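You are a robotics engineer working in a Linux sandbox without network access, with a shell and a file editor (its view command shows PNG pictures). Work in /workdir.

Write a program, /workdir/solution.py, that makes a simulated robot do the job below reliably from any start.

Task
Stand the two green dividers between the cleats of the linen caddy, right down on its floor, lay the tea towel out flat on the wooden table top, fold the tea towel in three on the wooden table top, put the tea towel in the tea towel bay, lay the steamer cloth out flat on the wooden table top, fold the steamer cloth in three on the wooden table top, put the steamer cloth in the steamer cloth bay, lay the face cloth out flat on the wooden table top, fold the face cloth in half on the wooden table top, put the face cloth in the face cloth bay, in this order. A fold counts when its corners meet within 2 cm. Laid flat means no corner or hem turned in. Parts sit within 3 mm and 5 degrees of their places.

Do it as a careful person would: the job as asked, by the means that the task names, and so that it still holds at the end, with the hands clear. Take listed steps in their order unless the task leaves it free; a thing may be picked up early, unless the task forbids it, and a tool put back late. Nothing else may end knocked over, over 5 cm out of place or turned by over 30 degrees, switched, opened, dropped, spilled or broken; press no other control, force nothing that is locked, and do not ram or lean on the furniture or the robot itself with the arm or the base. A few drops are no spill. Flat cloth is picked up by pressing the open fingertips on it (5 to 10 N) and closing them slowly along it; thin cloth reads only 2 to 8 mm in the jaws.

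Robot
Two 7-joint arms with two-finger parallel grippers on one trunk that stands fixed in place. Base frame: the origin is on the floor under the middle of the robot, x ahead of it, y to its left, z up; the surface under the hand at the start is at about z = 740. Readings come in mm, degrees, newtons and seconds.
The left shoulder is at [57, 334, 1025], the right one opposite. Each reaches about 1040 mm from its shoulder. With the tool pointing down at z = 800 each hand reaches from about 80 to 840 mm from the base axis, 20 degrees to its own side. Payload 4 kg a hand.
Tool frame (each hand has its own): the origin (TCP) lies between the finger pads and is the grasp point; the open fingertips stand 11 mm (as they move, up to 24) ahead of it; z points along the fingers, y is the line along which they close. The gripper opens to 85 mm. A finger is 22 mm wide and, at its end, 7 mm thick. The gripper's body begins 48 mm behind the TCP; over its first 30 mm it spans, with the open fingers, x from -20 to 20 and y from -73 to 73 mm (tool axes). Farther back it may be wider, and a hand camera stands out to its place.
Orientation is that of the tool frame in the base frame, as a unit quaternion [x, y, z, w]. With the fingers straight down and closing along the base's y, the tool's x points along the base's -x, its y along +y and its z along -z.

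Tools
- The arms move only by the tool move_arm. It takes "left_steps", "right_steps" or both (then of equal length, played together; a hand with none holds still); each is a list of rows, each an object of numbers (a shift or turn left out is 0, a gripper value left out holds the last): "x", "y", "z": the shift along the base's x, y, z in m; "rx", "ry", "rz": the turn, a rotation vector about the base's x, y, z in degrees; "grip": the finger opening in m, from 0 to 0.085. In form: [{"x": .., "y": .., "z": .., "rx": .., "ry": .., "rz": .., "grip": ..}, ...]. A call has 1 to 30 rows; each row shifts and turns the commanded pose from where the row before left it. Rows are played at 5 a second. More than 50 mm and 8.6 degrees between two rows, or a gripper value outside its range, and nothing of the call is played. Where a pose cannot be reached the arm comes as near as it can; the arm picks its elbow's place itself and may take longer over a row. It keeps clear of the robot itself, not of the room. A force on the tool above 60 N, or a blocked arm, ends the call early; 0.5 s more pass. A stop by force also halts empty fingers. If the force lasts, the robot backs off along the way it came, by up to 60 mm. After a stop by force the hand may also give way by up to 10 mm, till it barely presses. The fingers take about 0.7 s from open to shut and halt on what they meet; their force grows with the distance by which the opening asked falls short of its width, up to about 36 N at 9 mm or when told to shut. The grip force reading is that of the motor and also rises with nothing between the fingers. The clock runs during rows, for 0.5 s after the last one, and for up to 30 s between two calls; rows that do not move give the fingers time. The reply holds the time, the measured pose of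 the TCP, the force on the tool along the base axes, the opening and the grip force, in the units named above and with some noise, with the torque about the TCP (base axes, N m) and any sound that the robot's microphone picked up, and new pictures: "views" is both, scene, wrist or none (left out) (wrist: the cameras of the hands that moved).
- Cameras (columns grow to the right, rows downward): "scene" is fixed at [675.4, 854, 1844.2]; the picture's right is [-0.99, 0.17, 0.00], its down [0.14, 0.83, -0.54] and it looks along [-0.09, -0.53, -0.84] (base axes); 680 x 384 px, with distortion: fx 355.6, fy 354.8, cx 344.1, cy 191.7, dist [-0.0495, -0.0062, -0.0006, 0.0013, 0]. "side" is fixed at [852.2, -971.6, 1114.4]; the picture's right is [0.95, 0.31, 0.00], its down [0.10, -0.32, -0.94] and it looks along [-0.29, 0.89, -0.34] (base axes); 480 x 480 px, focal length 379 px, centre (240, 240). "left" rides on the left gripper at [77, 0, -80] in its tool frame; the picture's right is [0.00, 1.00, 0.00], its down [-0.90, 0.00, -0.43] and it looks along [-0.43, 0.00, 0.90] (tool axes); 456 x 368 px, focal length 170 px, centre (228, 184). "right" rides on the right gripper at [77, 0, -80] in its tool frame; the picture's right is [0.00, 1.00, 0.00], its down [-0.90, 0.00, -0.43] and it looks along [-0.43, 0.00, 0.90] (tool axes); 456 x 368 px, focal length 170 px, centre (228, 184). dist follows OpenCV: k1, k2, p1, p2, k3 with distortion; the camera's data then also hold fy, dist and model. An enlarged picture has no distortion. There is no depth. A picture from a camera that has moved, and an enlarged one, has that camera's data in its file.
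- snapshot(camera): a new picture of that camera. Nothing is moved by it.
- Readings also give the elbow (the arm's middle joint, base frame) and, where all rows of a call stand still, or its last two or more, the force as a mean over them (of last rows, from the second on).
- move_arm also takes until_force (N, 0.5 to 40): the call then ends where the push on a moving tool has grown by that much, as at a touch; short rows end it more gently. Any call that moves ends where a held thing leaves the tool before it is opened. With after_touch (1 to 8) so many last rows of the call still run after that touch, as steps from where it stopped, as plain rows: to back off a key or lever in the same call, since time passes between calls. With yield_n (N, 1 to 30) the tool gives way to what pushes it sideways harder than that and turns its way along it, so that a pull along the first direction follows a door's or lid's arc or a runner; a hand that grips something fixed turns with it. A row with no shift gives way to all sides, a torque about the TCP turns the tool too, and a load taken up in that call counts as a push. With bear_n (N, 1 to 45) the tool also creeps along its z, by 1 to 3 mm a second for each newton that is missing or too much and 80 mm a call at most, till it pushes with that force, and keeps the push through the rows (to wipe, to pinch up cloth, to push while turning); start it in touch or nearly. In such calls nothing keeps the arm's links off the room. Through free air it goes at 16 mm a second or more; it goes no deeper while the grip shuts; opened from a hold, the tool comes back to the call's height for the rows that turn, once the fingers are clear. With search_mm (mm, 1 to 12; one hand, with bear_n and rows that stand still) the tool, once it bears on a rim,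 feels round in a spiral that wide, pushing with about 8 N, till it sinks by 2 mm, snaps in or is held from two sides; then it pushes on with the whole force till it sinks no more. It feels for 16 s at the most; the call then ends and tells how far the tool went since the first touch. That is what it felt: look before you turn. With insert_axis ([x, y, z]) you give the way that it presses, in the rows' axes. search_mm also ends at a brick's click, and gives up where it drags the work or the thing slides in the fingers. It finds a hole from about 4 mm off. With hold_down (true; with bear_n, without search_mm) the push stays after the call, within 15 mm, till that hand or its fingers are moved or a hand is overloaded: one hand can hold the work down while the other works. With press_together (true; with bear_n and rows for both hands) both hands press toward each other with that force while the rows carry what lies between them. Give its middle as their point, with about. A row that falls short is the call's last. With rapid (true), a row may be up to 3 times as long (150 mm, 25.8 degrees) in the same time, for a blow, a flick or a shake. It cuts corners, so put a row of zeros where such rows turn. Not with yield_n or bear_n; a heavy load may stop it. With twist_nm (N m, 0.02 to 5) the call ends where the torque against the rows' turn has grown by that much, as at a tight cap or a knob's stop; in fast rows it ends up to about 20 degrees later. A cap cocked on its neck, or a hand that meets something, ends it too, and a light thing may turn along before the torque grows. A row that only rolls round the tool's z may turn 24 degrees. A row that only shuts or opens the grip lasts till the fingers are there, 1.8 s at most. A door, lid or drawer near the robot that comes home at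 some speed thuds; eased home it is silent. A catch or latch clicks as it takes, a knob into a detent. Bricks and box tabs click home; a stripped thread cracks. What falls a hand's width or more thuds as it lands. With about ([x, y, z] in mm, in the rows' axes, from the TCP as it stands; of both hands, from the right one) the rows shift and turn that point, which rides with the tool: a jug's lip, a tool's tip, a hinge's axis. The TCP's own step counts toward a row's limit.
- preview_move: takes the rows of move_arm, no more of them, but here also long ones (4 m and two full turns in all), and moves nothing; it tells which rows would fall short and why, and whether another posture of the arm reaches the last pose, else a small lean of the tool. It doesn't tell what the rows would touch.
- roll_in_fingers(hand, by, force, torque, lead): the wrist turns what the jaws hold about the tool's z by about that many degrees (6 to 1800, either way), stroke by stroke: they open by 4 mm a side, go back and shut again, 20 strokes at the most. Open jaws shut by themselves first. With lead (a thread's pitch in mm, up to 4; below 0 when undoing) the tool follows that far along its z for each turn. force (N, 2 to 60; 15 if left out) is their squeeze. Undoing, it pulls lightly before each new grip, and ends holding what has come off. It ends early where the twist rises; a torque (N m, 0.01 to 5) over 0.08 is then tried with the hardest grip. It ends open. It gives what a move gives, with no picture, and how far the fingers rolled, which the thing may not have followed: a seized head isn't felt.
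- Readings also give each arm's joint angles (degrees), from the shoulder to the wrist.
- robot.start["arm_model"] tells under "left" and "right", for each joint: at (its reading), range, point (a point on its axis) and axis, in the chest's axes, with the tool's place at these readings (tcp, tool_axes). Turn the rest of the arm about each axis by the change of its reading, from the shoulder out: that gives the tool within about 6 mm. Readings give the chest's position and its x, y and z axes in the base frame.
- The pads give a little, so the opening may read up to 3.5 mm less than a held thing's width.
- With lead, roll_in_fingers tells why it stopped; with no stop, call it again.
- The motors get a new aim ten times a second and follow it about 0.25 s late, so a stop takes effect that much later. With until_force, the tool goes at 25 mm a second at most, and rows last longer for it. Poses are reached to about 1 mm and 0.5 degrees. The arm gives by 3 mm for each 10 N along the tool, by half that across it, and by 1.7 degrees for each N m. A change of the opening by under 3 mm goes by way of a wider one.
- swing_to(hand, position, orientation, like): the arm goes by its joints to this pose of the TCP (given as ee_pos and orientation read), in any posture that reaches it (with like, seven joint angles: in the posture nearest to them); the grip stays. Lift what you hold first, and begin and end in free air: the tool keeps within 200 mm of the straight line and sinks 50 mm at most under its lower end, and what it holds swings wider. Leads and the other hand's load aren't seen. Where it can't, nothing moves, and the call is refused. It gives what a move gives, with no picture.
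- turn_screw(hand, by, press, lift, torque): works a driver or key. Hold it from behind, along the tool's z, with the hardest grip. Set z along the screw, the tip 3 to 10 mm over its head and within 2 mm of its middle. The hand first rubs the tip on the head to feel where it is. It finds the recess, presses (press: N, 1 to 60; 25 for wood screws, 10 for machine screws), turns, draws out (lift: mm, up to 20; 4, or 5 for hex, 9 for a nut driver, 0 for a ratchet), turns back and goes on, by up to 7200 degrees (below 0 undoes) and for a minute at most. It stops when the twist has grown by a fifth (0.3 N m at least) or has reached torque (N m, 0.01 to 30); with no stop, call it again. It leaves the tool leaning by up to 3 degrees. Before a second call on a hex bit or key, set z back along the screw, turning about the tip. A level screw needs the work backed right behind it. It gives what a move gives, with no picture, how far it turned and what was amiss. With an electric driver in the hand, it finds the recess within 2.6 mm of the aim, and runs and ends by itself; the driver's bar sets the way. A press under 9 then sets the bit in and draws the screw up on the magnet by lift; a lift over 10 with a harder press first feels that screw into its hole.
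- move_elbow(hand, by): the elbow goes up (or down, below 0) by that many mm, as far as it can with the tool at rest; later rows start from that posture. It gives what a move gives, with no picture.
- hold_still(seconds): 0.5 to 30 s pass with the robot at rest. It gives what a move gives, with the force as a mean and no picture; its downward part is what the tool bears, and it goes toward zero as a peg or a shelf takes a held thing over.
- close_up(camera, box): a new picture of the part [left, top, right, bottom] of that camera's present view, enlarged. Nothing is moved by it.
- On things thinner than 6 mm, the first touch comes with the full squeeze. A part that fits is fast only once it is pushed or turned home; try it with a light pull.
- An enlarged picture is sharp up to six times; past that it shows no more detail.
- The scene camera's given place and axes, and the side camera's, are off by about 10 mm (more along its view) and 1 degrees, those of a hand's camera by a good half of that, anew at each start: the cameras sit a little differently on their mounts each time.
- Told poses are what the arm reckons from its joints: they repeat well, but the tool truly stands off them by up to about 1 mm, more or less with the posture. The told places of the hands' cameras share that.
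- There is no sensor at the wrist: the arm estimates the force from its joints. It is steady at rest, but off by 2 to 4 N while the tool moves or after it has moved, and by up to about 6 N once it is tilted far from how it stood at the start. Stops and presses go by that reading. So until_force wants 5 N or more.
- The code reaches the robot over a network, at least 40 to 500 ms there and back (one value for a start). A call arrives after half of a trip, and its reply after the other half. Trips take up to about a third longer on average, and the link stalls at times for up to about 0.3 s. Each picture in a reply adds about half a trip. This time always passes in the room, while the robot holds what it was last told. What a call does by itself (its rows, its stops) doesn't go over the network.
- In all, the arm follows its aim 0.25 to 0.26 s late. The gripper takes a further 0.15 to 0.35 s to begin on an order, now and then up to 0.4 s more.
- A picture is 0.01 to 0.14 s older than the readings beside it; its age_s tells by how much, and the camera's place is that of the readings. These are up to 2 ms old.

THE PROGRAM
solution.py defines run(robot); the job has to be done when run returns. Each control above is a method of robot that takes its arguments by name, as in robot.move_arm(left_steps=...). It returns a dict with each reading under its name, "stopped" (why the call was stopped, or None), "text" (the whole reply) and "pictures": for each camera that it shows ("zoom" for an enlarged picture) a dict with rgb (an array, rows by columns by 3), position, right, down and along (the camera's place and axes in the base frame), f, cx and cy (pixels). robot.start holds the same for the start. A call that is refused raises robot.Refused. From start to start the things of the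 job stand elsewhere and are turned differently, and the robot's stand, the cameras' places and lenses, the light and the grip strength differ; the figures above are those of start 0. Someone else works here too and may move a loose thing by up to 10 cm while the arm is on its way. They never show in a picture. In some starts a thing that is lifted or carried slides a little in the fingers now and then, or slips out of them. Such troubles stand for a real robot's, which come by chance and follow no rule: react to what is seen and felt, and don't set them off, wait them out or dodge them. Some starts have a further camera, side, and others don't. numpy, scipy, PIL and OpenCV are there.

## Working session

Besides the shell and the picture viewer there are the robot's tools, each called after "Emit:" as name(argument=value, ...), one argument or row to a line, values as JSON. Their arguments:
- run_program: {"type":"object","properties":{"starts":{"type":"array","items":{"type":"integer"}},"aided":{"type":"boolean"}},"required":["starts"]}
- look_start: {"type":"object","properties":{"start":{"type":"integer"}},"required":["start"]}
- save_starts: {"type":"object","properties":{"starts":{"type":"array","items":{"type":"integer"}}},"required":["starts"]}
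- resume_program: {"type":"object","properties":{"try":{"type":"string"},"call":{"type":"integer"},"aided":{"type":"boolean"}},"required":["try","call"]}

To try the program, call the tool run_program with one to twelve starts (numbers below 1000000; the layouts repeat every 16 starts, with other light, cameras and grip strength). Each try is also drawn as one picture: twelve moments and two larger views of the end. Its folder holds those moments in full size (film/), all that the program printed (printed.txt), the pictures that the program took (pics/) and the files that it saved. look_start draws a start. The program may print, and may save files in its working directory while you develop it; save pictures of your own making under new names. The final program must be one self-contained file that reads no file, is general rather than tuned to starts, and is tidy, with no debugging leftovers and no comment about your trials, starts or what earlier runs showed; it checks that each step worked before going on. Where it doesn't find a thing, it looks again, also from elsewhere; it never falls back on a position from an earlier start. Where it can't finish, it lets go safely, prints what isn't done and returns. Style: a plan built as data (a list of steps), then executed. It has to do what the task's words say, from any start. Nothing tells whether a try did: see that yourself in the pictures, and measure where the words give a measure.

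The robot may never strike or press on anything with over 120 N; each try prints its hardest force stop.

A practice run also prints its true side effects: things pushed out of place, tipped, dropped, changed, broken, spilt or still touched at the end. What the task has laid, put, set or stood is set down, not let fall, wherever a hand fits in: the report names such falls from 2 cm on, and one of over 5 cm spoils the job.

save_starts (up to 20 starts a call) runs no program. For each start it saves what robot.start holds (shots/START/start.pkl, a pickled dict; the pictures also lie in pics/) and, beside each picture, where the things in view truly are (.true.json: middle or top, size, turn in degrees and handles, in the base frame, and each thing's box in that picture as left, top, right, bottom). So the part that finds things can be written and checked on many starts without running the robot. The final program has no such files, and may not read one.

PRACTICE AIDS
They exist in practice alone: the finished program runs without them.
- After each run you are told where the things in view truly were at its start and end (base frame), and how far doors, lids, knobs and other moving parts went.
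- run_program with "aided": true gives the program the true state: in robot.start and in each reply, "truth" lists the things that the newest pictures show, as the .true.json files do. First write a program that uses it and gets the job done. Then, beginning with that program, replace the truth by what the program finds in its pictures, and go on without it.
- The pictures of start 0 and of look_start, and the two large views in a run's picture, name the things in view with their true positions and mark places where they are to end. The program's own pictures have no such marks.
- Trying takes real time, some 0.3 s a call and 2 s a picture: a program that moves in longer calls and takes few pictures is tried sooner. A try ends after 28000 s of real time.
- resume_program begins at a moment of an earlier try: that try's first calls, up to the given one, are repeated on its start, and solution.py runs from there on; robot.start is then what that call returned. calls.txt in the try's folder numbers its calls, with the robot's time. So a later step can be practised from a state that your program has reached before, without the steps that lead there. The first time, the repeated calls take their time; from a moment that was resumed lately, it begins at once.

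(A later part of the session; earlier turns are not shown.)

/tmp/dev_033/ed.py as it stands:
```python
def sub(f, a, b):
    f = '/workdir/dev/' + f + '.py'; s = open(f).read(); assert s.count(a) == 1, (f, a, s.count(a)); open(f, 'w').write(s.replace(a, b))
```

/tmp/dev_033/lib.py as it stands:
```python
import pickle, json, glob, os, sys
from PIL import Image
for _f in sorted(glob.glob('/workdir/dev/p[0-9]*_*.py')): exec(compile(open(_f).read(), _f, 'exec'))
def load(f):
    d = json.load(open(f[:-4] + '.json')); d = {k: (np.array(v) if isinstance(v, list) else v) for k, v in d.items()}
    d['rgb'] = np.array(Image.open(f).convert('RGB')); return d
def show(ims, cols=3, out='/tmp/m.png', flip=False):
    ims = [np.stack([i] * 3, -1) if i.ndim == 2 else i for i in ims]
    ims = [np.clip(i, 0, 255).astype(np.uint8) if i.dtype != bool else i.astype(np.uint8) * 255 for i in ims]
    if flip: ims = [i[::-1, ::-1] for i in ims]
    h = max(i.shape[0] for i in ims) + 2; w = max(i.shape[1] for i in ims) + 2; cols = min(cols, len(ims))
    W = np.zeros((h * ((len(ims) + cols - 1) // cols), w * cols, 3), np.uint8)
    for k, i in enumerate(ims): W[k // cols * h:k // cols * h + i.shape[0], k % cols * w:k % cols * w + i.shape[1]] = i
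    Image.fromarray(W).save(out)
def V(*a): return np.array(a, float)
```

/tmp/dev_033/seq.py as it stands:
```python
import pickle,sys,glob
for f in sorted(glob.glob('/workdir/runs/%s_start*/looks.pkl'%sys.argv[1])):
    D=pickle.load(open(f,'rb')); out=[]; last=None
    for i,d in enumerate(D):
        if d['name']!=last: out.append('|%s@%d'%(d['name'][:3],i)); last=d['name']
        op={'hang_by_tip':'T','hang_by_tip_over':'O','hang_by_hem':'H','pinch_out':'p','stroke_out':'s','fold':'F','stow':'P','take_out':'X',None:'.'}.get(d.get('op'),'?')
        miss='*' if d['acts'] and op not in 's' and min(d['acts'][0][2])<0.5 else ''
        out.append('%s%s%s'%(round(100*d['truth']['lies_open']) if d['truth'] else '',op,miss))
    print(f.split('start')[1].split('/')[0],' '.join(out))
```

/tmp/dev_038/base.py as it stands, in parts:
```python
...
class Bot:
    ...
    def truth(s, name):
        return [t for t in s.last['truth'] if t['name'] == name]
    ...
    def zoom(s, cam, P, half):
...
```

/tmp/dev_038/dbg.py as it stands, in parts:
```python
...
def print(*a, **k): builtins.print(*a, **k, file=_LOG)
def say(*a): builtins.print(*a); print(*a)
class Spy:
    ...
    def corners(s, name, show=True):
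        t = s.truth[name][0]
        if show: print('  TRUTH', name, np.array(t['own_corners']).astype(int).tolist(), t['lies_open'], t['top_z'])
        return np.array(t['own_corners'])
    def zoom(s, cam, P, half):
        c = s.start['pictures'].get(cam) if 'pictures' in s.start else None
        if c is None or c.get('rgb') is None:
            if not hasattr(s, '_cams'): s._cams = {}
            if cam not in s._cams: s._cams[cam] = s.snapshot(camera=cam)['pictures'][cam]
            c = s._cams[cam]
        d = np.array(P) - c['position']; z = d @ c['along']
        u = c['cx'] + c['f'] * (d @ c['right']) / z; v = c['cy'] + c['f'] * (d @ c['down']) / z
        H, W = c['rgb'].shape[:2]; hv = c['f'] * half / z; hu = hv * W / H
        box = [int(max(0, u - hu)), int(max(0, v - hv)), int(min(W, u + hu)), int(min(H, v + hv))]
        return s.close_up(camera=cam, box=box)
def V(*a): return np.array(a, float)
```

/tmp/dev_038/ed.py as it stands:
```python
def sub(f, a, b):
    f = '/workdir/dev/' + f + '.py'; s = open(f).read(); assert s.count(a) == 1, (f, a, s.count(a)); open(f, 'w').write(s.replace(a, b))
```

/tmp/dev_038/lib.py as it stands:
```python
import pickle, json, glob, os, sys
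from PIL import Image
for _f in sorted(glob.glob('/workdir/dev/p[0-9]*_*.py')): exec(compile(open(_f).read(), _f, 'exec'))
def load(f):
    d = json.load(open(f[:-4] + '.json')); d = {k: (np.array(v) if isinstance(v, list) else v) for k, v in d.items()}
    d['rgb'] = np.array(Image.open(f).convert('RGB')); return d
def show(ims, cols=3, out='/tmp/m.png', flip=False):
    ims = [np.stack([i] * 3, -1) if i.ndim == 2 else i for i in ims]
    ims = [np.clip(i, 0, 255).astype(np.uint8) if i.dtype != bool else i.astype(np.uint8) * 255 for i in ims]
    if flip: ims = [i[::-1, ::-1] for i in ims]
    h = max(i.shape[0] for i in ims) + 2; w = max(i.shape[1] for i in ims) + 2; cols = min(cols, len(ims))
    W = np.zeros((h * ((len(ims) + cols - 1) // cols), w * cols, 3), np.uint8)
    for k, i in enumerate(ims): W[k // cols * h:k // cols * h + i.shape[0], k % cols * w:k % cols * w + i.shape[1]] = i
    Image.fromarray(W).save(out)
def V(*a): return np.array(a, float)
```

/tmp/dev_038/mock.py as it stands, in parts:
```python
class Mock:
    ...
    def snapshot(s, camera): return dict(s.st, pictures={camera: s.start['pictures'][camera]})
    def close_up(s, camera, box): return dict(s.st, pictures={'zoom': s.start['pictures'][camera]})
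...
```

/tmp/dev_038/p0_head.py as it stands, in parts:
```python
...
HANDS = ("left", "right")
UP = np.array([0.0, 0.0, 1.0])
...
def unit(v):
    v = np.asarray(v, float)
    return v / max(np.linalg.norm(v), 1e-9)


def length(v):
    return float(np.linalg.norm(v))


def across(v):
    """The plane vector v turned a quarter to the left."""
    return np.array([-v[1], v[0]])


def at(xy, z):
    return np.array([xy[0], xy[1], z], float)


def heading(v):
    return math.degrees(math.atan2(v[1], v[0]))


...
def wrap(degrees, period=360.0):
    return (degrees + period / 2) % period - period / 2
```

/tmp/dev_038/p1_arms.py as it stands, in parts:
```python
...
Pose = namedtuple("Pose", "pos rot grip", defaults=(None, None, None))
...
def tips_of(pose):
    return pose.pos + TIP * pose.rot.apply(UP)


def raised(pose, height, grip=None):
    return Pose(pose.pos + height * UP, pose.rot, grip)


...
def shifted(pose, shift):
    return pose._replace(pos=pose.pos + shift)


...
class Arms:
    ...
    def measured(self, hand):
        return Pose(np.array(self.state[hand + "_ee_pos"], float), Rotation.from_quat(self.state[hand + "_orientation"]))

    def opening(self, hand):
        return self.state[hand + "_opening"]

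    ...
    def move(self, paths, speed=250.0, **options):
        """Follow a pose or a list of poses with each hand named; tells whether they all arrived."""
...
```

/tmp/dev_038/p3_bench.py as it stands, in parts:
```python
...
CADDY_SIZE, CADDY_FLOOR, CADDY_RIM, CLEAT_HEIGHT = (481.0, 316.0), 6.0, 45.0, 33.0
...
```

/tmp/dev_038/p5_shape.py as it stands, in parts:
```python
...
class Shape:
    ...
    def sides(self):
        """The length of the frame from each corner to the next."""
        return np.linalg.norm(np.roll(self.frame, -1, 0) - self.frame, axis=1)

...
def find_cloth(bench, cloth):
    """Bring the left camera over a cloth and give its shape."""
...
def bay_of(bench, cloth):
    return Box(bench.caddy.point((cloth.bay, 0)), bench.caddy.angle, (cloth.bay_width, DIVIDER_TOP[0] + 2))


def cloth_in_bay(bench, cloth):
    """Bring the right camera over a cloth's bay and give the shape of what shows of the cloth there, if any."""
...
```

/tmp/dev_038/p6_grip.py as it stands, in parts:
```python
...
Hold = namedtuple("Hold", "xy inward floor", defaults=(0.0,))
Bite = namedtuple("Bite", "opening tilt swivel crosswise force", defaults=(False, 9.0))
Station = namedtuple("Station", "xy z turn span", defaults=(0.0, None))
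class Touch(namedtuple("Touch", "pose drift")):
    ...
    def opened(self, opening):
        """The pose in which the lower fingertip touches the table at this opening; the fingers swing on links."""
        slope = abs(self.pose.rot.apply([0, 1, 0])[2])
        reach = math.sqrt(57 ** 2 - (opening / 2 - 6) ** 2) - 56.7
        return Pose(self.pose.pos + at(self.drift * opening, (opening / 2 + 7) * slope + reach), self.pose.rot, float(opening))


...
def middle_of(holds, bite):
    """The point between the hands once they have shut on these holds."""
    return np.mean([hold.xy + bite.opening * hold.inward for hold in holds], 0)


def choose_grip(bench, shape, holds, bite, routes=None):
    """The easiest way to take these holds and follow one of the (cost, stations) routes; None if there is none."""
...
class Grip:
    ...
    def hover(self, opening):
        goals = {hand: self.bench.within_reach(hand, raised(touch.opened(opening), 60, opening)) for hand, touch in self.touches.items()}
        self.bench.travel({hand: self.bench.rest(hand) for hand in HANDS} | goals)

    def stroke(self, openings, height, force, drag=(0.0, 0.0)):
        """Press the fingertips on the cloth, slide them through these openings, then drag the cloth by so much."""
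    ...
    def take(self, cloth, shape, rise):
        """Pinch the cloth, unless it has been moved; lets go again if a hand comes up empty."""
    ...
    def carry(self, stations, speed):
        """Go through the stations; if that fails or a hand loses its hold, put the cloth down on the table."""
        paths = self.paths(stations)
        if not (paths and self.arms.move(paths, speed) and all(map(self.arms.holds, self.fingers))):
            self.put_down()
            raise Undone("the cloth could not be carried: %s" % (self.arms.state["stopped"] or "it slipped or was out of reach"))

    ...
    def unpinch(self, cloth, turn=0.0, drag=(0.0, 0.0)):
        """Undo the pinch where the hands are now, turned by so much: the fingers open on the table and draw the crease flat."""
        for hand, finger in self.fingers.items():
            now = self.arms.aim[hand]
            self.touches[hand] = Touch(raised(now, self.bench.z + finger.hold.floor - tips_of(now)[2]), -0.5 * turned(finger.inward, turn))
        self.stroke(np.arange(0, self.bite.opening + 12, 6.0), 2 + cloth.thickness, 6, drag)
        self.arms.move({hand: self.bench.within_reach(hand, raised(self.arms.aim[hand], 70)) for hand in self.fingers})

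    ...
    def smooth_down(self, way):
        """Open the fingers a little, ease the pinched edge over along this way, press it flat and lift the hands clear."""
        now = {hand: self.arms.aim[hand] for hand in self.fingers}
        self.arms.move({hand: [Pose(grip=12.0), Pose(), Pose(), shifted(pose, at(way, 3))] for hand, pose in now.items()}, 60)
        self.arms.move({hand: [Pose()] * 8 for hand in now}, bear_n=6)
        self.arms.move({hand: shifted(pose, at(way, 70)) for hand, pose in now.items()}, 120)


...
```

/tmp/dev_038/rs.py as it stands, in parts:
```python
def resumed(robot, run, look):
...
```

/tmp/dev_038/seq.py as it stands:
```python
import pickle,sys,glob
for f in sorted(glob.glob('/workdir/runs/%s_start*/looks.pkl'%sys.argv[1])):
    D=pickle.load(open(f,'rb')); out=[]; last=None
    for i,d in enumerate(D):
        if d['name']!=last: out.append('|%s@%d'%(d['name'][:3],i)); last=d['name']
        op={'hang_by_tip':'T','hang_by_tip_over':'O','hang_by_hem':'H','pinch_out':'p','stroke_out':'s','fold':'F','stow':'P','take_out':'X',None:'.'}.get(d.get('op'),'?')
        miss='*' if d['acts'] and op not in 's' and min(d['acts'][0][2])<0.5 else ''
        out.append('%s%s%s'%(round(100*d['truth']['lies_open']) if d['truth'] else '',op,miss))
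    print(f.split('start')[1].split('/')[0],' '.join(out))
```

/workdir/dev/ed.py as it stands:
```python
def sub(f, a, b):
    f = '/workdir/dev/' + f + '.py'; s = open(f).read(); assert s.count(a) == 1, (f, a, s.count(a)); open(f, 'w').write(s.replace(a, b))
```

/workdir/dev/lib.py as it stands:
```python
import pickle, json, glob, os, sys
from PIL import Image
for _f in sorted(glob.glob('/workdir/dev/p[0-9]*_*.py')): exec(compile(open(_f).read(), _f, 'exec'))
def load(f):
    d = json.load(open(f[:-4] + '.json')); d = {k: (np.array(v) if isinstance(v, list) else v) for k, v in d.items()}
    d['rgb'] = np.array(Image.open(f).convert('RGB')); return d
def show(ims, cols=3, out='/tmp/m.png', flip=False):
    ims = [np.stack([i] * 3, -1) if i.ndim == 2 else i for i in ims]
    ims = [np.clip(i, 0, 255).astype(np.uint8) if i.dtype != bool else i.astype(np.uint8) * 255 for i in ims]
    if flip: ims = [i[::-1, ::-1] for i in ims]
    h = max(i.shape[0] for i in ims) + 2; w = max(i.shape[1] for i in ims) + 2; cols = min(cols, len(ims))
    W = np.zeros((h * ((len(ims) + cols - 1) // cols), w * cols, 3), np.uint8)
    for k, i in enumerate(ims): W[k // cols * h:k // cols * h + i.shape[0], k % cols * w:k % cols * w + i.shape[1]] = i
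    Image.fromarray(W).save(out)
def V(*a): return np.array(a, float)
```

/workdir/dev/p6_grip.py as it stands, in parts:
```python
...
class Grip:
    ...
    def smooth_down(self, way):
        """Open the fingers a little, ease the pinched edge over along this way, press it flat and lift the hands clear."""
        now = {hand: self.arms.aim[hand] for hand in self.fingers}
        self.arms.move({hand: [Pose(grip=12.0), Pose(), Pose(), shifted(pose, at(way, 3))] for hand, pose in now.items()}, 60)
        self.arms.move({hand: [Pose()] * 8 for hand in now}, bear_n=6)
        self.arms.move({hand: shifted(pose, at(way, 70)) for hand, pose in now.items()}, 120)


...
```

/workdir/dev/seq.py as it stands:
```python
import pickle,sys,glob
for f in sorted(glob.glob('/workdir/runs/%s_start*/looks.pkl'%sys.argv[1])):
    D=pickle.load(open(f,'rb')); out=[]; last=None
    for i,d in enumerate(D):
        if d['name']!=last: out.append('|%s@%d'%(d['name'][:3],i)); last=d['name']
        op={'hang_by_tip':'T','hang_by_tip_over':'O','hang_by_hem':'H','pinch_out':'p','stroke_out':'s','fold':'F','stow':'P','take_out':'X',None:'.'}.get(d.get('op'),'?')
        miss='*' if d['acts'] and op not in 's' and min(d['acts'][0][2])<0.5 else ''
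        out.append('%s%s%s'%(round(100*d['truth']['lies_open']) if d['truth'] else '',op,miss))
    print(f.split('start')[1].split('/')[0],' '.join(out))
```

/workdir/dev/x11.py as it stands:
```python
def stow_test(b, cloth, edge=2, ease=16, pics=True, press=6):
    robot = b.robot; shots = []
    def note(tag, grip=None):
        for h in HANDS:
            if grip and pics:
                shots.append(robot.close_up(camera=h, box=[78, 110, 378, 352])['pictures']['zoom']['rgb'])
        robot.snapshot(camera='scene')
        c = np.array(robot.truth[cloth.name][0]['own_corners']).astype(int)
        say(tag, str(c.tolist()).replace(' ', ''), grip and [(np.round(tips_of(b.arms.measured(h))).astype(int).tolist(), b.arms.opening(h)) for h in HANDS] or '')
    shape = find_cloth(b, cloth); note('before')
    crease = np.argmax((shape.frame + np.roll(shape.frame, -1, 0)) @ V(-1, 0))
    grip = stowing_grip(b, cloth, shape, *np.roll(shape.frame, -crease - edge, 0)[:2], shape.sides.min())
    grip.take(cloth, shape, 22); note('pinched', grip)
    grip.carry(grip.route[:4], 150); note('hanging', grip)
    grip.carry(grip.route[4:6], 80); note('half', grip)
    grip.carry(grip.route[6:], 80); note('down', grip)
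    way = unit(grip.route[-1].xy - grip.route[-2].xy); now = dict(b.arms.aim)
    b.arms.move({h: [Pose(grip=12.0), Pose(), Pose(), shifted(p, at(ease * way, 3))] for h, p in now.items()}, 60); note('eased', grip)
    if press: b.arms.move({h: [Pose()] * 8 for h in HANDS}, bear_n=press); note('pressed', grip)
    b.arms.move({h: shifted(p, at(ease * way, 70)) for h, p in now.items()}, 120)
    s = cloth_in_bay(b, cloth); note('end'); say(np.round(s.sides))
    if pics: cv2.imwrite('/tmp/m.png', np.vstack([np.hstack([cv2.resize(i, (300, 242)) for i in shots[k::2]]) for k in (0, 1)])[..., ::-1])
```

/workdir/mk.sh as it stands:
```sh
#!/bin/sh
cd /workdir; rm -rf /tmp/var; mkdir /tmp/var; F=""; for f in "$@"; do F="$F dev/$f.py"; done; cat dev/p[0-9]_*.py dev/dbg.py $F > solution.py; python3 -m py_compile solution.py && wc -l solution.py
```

```bash
cd /workdir; cat > dev/x14.py <<'EOF'
SHOTS = []
def note(b, cloth, tag, grip=None, where=None):
    robot = b.robot
    if grip:
        p = np.mean([tips_of(b.arms.measured(h)) for h in grip.fingers], 0) - 30 * UP
        SHOTS.append(robot.zoom('scene', p, 130)['pictures']['zoom']['rgb'])
        h = list(grip.fingers)[0]
        SHOTS.append(robot.snapshot(camera=h)['pictures'][h]['rgb'])
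    robot.snapshot(camera='scene')
    c = np.array(robot.truth[cloth.name][0]['own_corners']).astype(int)
    say(tag, str(c.tolist()).replace(' ', ''), [round(length(c[k] - c[k - 1])) for k in range(4)], grip and [b.arms.opening(h) for h in grip.fingers] or '')
def dump(rows=2):
    cv2.imwrite('/tmp/m.png', np.vstack([np.hstack([cv2.resize(i, (300, round(300 * i.shape[0] / i.shape[1]))) if k else cv2.resize(i, (300, 170)) for i in SHOTS[k::2]]) for k in (0, 1)])[..., ::-1])
def ends_grip(b, cloth, shape, goal, angle, floor, opening=44., out=8, tilt=4., force=7., sag=40):
    f = np.roll(shape.frame, -np.argmin(shape.sides[:2]), 0)
    ends = [(f[0] + f[1]) / 2, (f[2] + f[3]) / 2]; along = unit(ends[1] - ends[0])
    holds = [Hold(ends[0] - out * along, along), Hold(ends[1] + out * along, -along)]
    bite = Bite(opening, tilt, 0, force=force)
    middle = middle_of(holds, bite); span = length(ends[1] - ends[0]) + 2 * out - 2 * opening
    turn = wrap(angle + 90 - heading(along), 180)
    route = [Station(middle, 60, 0, span - sag), Station(middle, 130, 0, span - sag), Station(goal, 130, turn, span - sag), Station(goal, floor + 50, turn, span - sag), Station(goal, floor + 25, turn, span - sag / 4), Station(goal, floor + 9, turn, span)]
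    return choose_grip(b, shape, holds, bite, [(0, route)])
def ends_test(b, cloth, **k):
    shape = find_cloth(b, cloth); note(b, cloth, 'before'); bay = bay_of(b, cloth)
    grip = ends_grip(b, cloth, shape, bay.centre, bay.angle, CADDY_FLOOR, **k)
    grip.take(cloth, shape, 22); note(b, cloth, 'pinched', grip)
    grip.carry(grip.route[:2], 120); note(b, cloth, 'hanging', grip)
    grip.carry(grip.route[2:], 120); note(b, cloth, 'down', grip)
    for f in grip.fingers.values(): f.hold = f.hold._replace(floor=CADDY_FLOOR + 2 * cloth.thickness)
    grip.bite = grip.bite._replace(opening=26)
    grip.unpinch(cloth, grip.route[-1].turn); note(b, cloth, 'off', grip)
    s = cloth_in_bay(b, cloth); say(np.round(s.sides)); dump()
EOF
cat > dev/x12.py <<'EOF'
@guarded
def run(robot):
    b, cloth = resumed(robot, '033/46', 6)
    ends_test(b, cloth)
EOF
./mk.sh r2 rs x14 x12
```

```text
1732 solution.py
```

Emit:
resume_program(
  try="033_start46",
  call=145,
  aided=true,
)

```text
start 46: the program ran to its end; ended at 290 s after 33 calls; force stops 0; side effects: none; picture: runs/039_start46/film.png
truly, at the start (base frame, mm): caddy divider middle [515.0, -4.0, 761.0], turned -176.0 degrees; caddy divider middle [586.0, -50.0, 761.0], turned 0.0 degrees; tea towel middle [423.0, 342.0, 756.0], its own corners [[369.0, 454.0, 755.0], [334.0, 393.0, 742.0], [563.0, 266.0, 742.0], [434.0, 321.0, 775.0]], 24% lying open; wooden table top top [651.0, 150.0, 740.0], turned -90.0 degrees; tea towel bay top [434.0, -260.0, 746.0], turned -90.0 degrees; steamer cloth middle [668.0, 436.0, 753.0], its own corners [[638.0, 492.0, 741.0], [665.0, 386.0, 741.0], [679.0, 342.0, 741.0], [723.0, 536.0, 741.0]], 28% lying open; steamer cloth bay top [588.0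, -260.0, 746.0], turned -90.0 degrees; face cloth middle [781.0, 214.0, 759.0], its own corners [[692.0, 258.0, 743.0], [736.0, 168.0, 744.0], [908.0, 144.0, 743.0], [787.0, 315.0, 744.0]], 38% lying open; face cloth bay top [738.0, -260.0, 746.0], turned -90.0 degrees; linen caddy middle [584.0, -260.0, 762.0], turned -90.0 degrees
truly, at the end (base frame, mm): caddy divider middle [517.0, -257.0, 767.0], turned -90.0 degrees; caddy divider middle [647.0, -256.0, 767.0], turned 90.0 degrees; tea towel middle [423.0, 342.0, 756.0], its own corners [[369.0, 454.0, 755.0], [334.0, 393.0, 742.0], [563.0, 266.0, 742.0], [434.0, 320.0, 773.0]], 24% lying open; wooden table top top [651.0, 150.0, 740.0], turned -90.0 degrees; tea towel bay top [428.0, -257.0, 746.0], turned -90.0 degrees; steamer cloth middle [593.0, -254.0, 752.0], its own corners [[618.0, -138.0, 765.0], [578.0, -129.0, 748.0], [584.0, -384.0, 747.0], [620.0, -369.0, 773.0]], 37% lying open; steamer cloth bay top [582.0, -257.0, 746.0], turned -90.0 degrees; face cloth middle [572.0, 656.0, 751.0], its own corners [[617.0, 619.0, 743.0], [493.0, 641.0, 743.0], [434.0, 603.0, 743.0], [623.0, 599.0, 743.0]], 48% lying open; face cloth bay top [732.0, -256.0, 746.0], turned -90.0 degrees; linen caddy middle [578.0, -257.0, 762.0], turned -90.0 degrees; orange t-shirt middle [455.0, -644.0, 777.0], its own corners (two of the hem, then the upper outer ends) [[385.0, -646.0, 747.0], [446.0, -647.0, 746.0], [485.0, -741.0, 746.0], [398.0, -566.0, 751.0]], the middle of its top edge [540.0, -643.0, 748.0], 19% lying open; washing basket middle [553.0, -655.0, 777.0], turned -90.0 degrees; orange t-shirt middle [657.0, -663.0, 778.0], its own corners (two of the hem, then the upper outer ends) [[641.0, -706.0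, 746.0], [644.0, -640.0, 746.0], [640.0, -573.0, 746.0], [696.0, -721.0, 746.0]], the middle of its top edge [661.0, -626.0, 793.0], 18% lying open
before [[442,241,749],[360,235,746],[368,-13,742],[461,-13,741]] [255, 82, 248, 93] 
pinched [[440,220,769],[374,228,741],[369,-3,744],[446,-1,755]] [222, 72, 231, 78] [2.8, 8.7]
hanging [[443,198,887],[394,214,769],[387,4,818],[446,22,875]] [176, 129, 216, 84] [2.8, 8.7]
down [[616,-150,774],[582,-146,747],[581,-389,747],[612,-368,759]] [219, 44, 243, 39] [2.8, 8.7]
off [[618,-138,765],[578,-129,748],[584,-384,747],[620,-369,773]] [231, 44, 255, 47] [36.1, 35.6]
[117. 291. 120. 282.]
```

View /tmp/m.png

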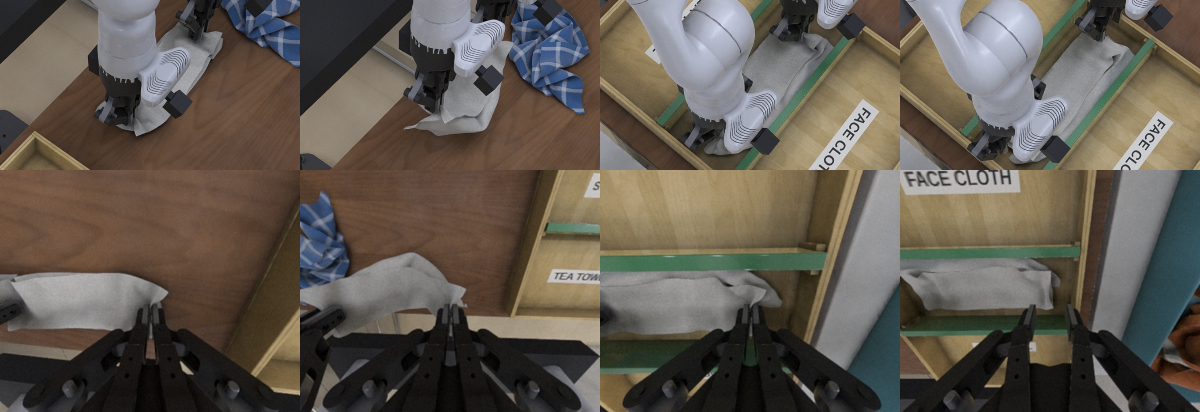

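```bash
cd /workdir; python3 - <<'EOF'
import pickle
for k,l in ((49,8),(52,7),(39,10),(62,8),(56,5)):
    print(k,l,pickle.load(open('runs/038_start%d/looks.pkl'%k,'rb'))[l]['n']-2)
EOF
cat >> dev/x14.py <<'EOF'
def edge_grip(b, cloth, shape, lead, inset, opening, out, tilt, force):
    e = np.argmax((shape.frame + np.roll(shape.frame, -1, 0)) @ lead); a, c = np.roll(shape.frame, -e, 0)[:2]; along = unit(c - a)
    holds = [Hold(corner + side * inset * along - out * across(along), across(along)) for corner, side in ((a, 1), (c, -1))]
    return choose_grip(b, shape, holds, Bite(opening, tilt, 0, force=force))
def bite_test(b, cloth, lead, variants):
    rows = []
    for v in variants:
        shape = find_cloth(b, cloth); note(b, cloth, 'before %s' % np.round(shape.sides))
        grip = edge_grip(b, cloth, shape, lead, *v); arms = b.arms; row = {h: [] for h in HANDS}
        def shot():
            for h in HANDS: row[h].append(cv2.resize(b.robot.close_up(camera=h, box=[168, 180, 288, 277])['pictures']['zoom']['rgb'], (170, 137)))
        grip.hover(grip.bite.opening)
        ops = [*np.arange(grip.bite.opening, 3.9, -5.0), 0.0, 0.0]
        grip.stroke(ops[:4], 2 + 1.5 * cloth.thickness, grip.bite.force); shot()
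        zs = [round(arms.measured(h).pos[2] - t.opened(ops[3]).pos[2], 1) for h, t in grip.touches.items()]
        for part in (ops[3:6], ops[5:]):
            arms.move({h: [Pose(arms.aim[h].pos + t.opened(o).pos - t.opened(part[0]).pos + (k / 50, 0, 0), None, o) for k, o in enumerate(part[1:], 1)] for h, t in grip.touches.items()}, 50, bear_n=grip.bite.force); shot()
        say(v, zs, [arms.opening(h) for h in HANDS])
        now = dict(arms.aim)
        arms.move({h: raised(p, 25) for h, p in now.items()}, 60); shot(); say([arms.opening(h) for h in HANDS])
        arms.move({h: raised(p, 3) for h, p in now.items()}, 60)
        grip.smooth_down(16 * lead)
        rows.append(np.hstack(row['left'] + row['right']))
    cv2.imwrite('/tmp/m.png', np.vstack(rows)[..., ::-1])
EOF
python3 - <<'EOF'
exec(open('/workdir/dev/ed.py').read())
sub('p6_grip', 'self.arms.move({hand: [Pose(grip=12.0), Pose(), Pose(), shifted(pose, at(way, 3))] for hand, pose in now.items()}, 60)',
 'self.arms.move({hand: [Pose(grip=2 * self.arms.opening(hand) + 8), Pose(), Pose(), shifted(pose, at(way, 3))] for hand, pose in now.items()}, 60)')
EOF
cat > dev/x12.py <<'EOF'
@guarded
def run(robot):
    b, cloth = resumed(robot, '038/49', 8)
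    bite_test(b, cloth, V(1, 0), [(25, 44., 8, 4., 7.), (25, 50., 8, 9., 7.), (50, 60., 8, 7., 7.)])
EOF
./mk.sh r2 rs x14 x12
```

```text
49 8 179
52 7 160
39 10 214
62 8 231
56 5 142
1756 solution.py
```

Emit:
resume_program(
  try="038_start49",
  call=179,
  aided=true,
)

```text
start 49: the program ran to its end; ended at 415 s after 50 calls; force stops 0; side effects: none; picture: runs/040_start49/film.png
truly, at the start (base frame, mm): caddy divider middle [426.0, 251.0, 761.0], turned -7.0 degrees; caddy divider middle [562.0, 132.0, 761.0], turned 7.0 degrees; tea towel middle [367.0, 515.0, 755.0], its own corners [[320.0, 645.0, 767.0], [302.0, 588.0, 742.0], [484.0, 471.0, 741.0], [397.0, 474.0, 757.0]], 25% lying open; wooden table top top [601.0, 300.0, 740.0], turned -90.0 degrees; tea towel bay top [384.0, -110.0, 746.0], turned -90.0 degrees; steamer cloth middle [616.0, 584.0, 759.0], its own corners [[567.0, 629.0, 741.0], [621.0, 532.0, 741.0], [577.0, 552.0, 796.0], [621.0, 700.0, 741.0]], 25% lying open; steamer cloth bay top [538.0, -110.0, 746.0], turned -90.0 degrees; face cloth middle [761.0, 302.0, 759.0], its own corners [[675.0, 337.0, 743.0], [718.0, 263.0, 744.0], [882.0, 239.0, 743.0], [752.0, 400.0, 745.0]], 37% lying open; face cloth bay top [688.0, -110.0, 746.0], turned -90.0 degrees; orange t-shirt middle [607.0, -513.0, 778.0], its own corners (two of the hem, then the upper outer ends) [[591.0, -556.0, 746.0], [594.0, -490.0, 746.0], [590.0, -423.0, 746.0], [646.0, -571.0, 746.0]], the middle of its top edge [611.0, -476.0, 793.0], 18% lying open; washing basket middle [503.0, -505.0, 777.0], turned -90.0 degrees; orange t-shirt middle [405.0, -494.0, 777.0], its own corners (two of the hem, then the upper outer ends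) [[335.0, -496.0, 747.0], [396.0, -497.0, 746.0], [435.0, -591.0, 746.0], [348.0, -416.0, 751.0]], the middle of its top edge [490.0, -493.0, 748.0], 19% lying open; linen caddy middle [534.0, -110.0, 762.0], turned -90.0 degrees
truly, at the end (base frame, mm): caddy divider middle [467.0, -110.0, 767.0], turned 90.0 degrees; caddy divider middle [597.0, -110.0, 767.0], turned 90.0 degrees; tea towel middle [367.0, 515.0, 755.0], its own corners [[320.0, 645.0, 767.0], [302.0, 588.0, 742.0], [484.0, 471.0, 741.0], [397.0, 474.0, 757.0]], 25% lying open; wooden table top top [601.0, 300.0, 740.0], turned -90.0 degrees; tea towel bay top [378.0, -110.0, 746.0], turned -90.0 degrees; steamer cloth middle [412.0, 235.0, 743.0], its own corners [[373.0, 360.0, 741.0], [397.0, 109.0, 740.0], [457.0, 111.0, 750.0], [442.0, 361.0, 754.0]], 35% lying open; steamer cloth bay top [532.0, -110.0, 746.0], turned -90.0 degrees; face cloth middle [548.0, 811.0, 756.0], its own corners [[627.0, 745.0, 761.0], [603.0, 868.0, 743.0], [405.0, 823.0, 746.0], [521.0, 722.0, 745.0]], 38% lying open; face cloth bay top [682.0, -110.0, 746.0], turned -90.0 degrees; linen caddy middle [528.0, -110.0, 762.0], turned -90.0 degrees; orange t-shirt middle [405.0, -494.0, 777.0], its own corners (two of the hem, then the upper outer ends) [[335.0, -496.0, 747.0], [396.0, -497.0, 746.0], [435.0, -591.0, 746.0], [348.0, -416.0, 751.0]], the middle of its top edge [490.0, -493.0, 748.0], 19% lying open; washing basket middle [503.0, -505.0, 777.0], turned -90.0 degrees; orange t-shirt middle [607.0, -513.0, 778.0], its own corners (two of the hem, then the upper outer ends) [[591.0, -556.0, 746.0], [594.0, -490.0, 746.0], [590.0, -423.0, 746.0], [646.0, -571.0, 746.0]], the middle of its top edge [611.0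, -476.0, 793.0], 18% lying open
before [ 90. 259.  91. 258.] [[402,362,741],[404,109,741],[475,111,748],[466,360,751]] [65, 253, 71, 249] 
(25, 44.0, 8, 4.0, 7.0) [np.float64(0.6), np.float64(0.2)] [3.3, 3.6]
[3.3, 3.3]
before [ 87. 256.  89. 262.] [[393,362,741],[417,108,741],[476,114,759],[459,361,752]] [67, 255, 62, 248] 
(25, 50.0, 8, 9.0, 7.0) [np.float64(0.5), np.float64(-0.2)] [5.6, 8.2]
[5.3, 7.6]
before [ 87. 258.  91. 259.] [[373,360,741],[397,109,740],[457,111,750],[442,361,754]] [70, 252, 61, 250] 
FAIL AttributeError("'NoneType' object has no attribute 'hover'")
```

View /tmp/m.png

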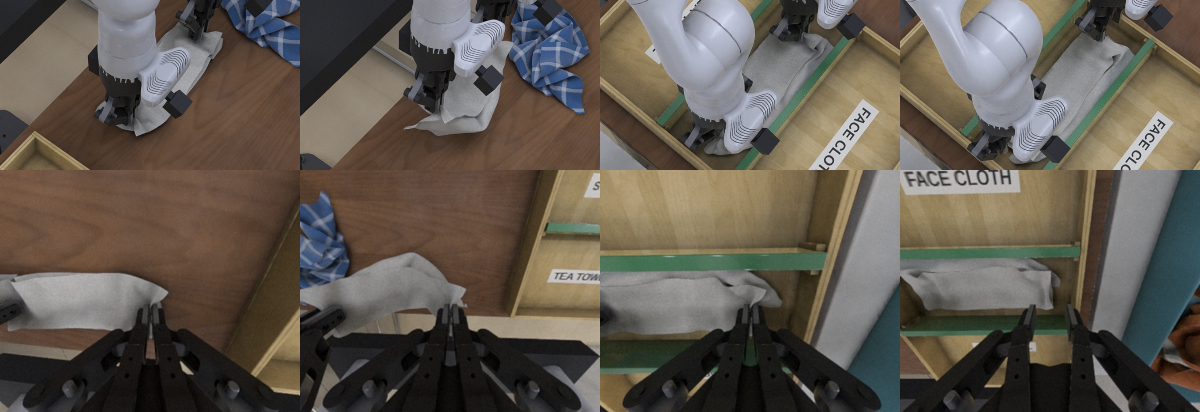

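```bash
cd /workdir; ls runs/040_start49/pics | grep png | tr '\n' ' '; python3 - <<'EOF'
import glob,cv2,numpy as np,json
fs=[f for f in sorted(glob.glob('runs/040_start49/pics/*zoom*.png'))]
print(len(fs), [cv2.imread(f).shape[:2] for f in fs][:3])
EOF
```

```text
219_left.png 220_zoom.png 221_scene.png 226_zoom.png 227_zoom.png 229_zoom.png 230_zoom.png 232_zoom.png 233_zoom.png 235_zoom.png 236_zoom.png 243_left.png 244_zoom.png 245_scene.png 250_zoom.png 251_zoom.png 253_zoom.png 254_zoom.png 256_zoom.png 257_zoom.png 259_zoom.png 260_zoom.png 267_left.png 268_zoom.png 269_scene.png 19 [(368, 456), (368, 456), (368, 456)]
```

```bash
cd /workdir/runs/040_start49/pics; python3 /workdir/dev/mont.py 4 0.55 226* 229* 232* 235* 227* 230* 233* 236* 250* 253* 256* 259* 251* 254* 257* 260* 2>&1 | tail -1; cat /workdir/dev/mont.py
```

```text
PIL.UnidentifiedImageError: cannot identify image file '226_zoom.json'
import sys
from PIL import Image, ImageDraw
def mont(files, out='/tmp/m.png', cols=3, scale=1.0):
    ims=[Image.open(f).convert('RGB') for f in files]
    ims=[i.resize((int(i.width*scale),int(i.height*scale)),Image.LANCZOS) for i in ims]
    w=max(i.width for i in ims);h=max(i.height for i in ims)
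    cols=min(cols,len(ims))
    W=Image.new('RGB',(w*cols,h*((len(ims)+cols-1)//cols)))
    for k,(i,f) in enumerate(zip(ims,files)):
        d=ImageDraw.Draw(i); t=f.split('/')[-1][:-4]; d.rectangle([0,0,6*len(t)+4,12],fill=(0,0,0)); d.text((2,0),t,fill=(255,255,0))
        W.paste(i,((k%cols)*w,(k//cols)*h))
    W.save(out)
if __name__=='__main__':
    mont(sys.argv[3:],cols=int(sys.argv[1]),scale=float(sys.argv[2]))
```

```bash
cd /workdir/runs/040_start49/pics; python3 /workdir/dev/mont.py 4 0.55 $(for k in 226 229 232 235 227 230 233 236 250 253 256 259 251 254 257 260; do echo ${k}_zoom.png; done)
```

```text
(no output)
```

View /tmp/m.png

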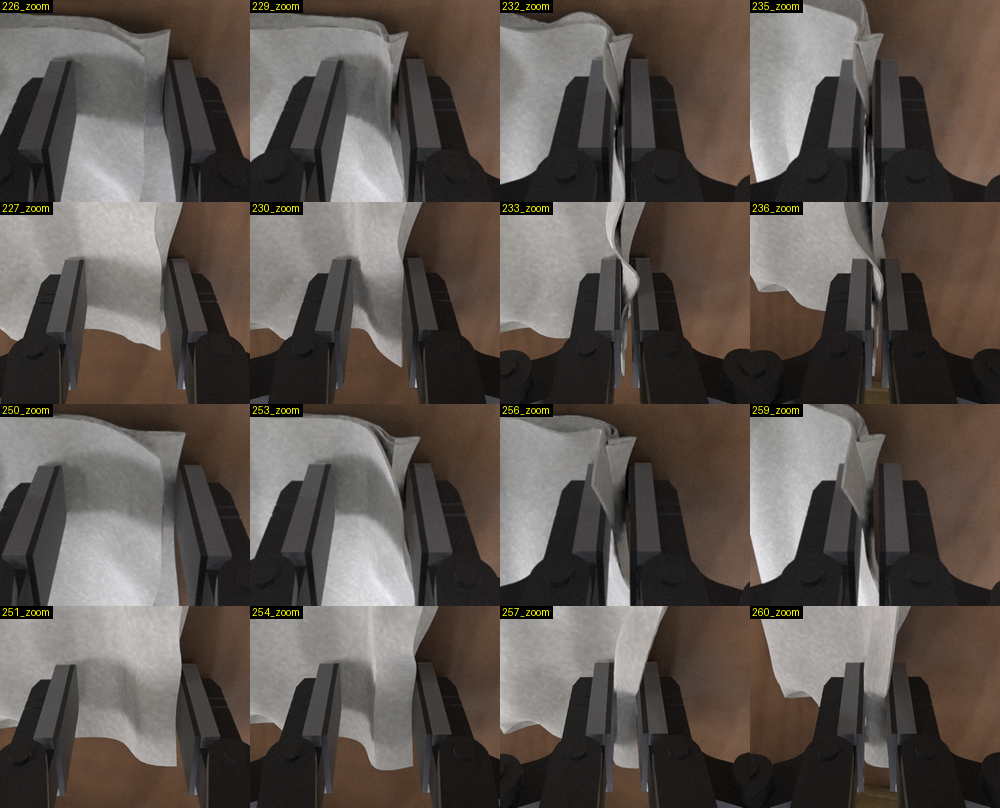

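```bash
cd /workdir; python3 dev/seq.py 033 | cut -c1-330; S=200 H=220 python3 dev/looks.py 6 038/59:1-14 038/47:1-10
```

```text
33 |fac@0 37T |tea@1 25T 37T 41T 38T 38T 38T 38H 67H 95p 95s 95H 95p 96H 97. 97F 35. 35P 33. |ste@19 25T 62H 79H 30T 29T* 29T 28T 33T 28T 49H 69H 68H 70H 72H 75H 81H
34 |fac@0 34T |ste@1 32T 52T 73H 93s 92p 90H* 91H 94. 94F 38. 38H 69H 71H 73H 94p 94. 94F 38. 38H 73H 94p 94s 94. 94F 38. 38P 34. |fac@28 57T* 57T 58T 57T 56T 56T 56T 49H 56H 100p
35 |fac@0 38T 39T 53H 94s 98s 100. 100F 51. 51P 53. |tea@10 24T 36T 41H 59H 92H 96. 96F 34. 34P 29. |ste@20 25T 44T 53H 83H 95p 95s 94. 94F 40. 40H 63T 54H 53H 57H 55H
36 |fac@0 38T |tea@1 25T 28T 39H 51T 62H 88H 97H 99. 99F 34. 34P 39. 39X 49T 48H 89H 97p 98H 98. 98F 33. 33P 33. |ste@24 21T 38H 62H 62H 92s 93p 93s 94H 97. 97F 41. 41H 61H 93p 93. 93F 35. 35P 33.
38 |fac@0 38T 40T 39T 45T* 44H 53H 53H 100. 100F 51. 51P 51. |tea@12 23H 55H 96p 96p 96H 97p 97. 97F 34. 34P 31. |ste@23 42T 53T 76H 98. 98F 40. 40H 57H 64H 92s 90s 91H* 91s 90H 93s 92s 92H 92H 96.
40 |fac@0 36T |ste@1 31T 62H 84H 95. 95F 37. 37H 54H 94. 94F 35. 35P 32. |fac@14 45T 30T 39H 44H 47T 53T 55H 76H 90H 100. 100F 52. 52P 49. |tea@28 25T 34T 41H 94H 98. 98F 33. 33P 33.
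41 |fac@0 38T 51T* 51T* 51T 73H 59T* 59T* 59T 59T 88H 88H 88H 100. 100F 51. 51P 55. |tea@17 25T 42T 65T 57H 84H 98. 98F 33. 33P 34. |ste@27 32T 59T 75H 98. 98F 35. 35P 34.
42 |fac@0 38T |tea@1 27T 38T 30T 43T 46H 53H 68H 60T 46T 50T 38T 50T 43T 44H 75H 97s 97p 97. 97F 33. 33P 32. |ste@23 21T 51T 70H 90H 93s 95H 95s 95H 97s 96H 98s 96O 34T 31T 35H
43 |fac@0 36T |tea@1 24T |ste@2 24T 39T 63H* 67H 97p 96. 96F 33. 33P 31. |fac@12 40T 51T 51T 50T 51T 46H 89H 100. 100F 51. 51P 53. |tea@24 34T 39T 53T 38T 43T 42T 42T 41T 46T 41T 53T 40T 37T
44 |fac@0 37T 54H 99p 100s 100p 100H 99p 100s 100s 100. 100F 52. 52P 53. |tea@14 29T 78H 96s 96H* 95s 95p 95s 94H* 94H 99. 99F 33. 33P 32. |ste@28 36T 77H 45T 75H 78H* 80H 97. 97F 38. 38P 34.
46 |fac@0 38T |ste@1 28T 70H 98. 98F 36. 36P 34. |fac@8 48T 41T 62T 38T 38T 39T 49H 76H 31T 50H* 51H 100. 100F 51. 51P 51. |tea@24 24T 36T 49H 72H 74H 69H 77H 75H 79H 75T 73H
```

View /tmp/m.png

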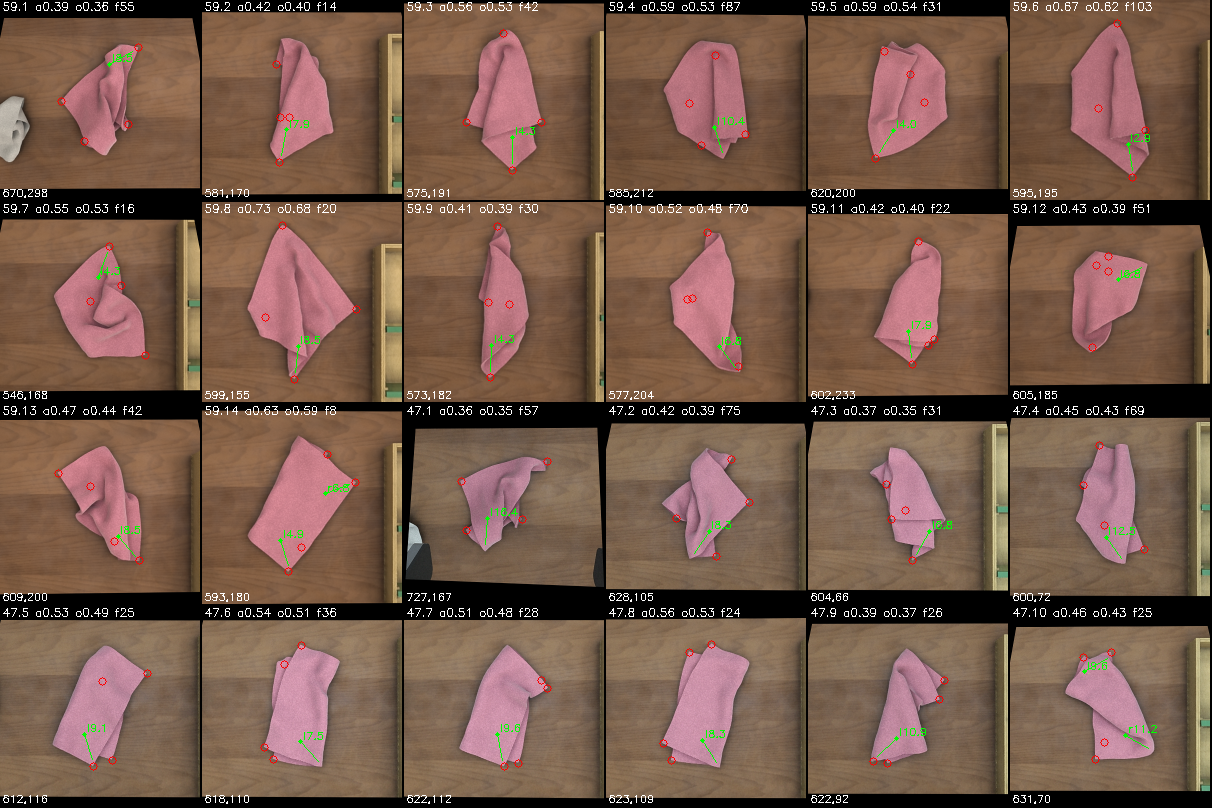

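```bash
cd /workdir; S=200 H=230 python3 dev/looks.py 6 038/56:6-11 038/47:17-22 033/46:28-33 033/33:29-34 038/37:6-11
```

```text
(no output)
```

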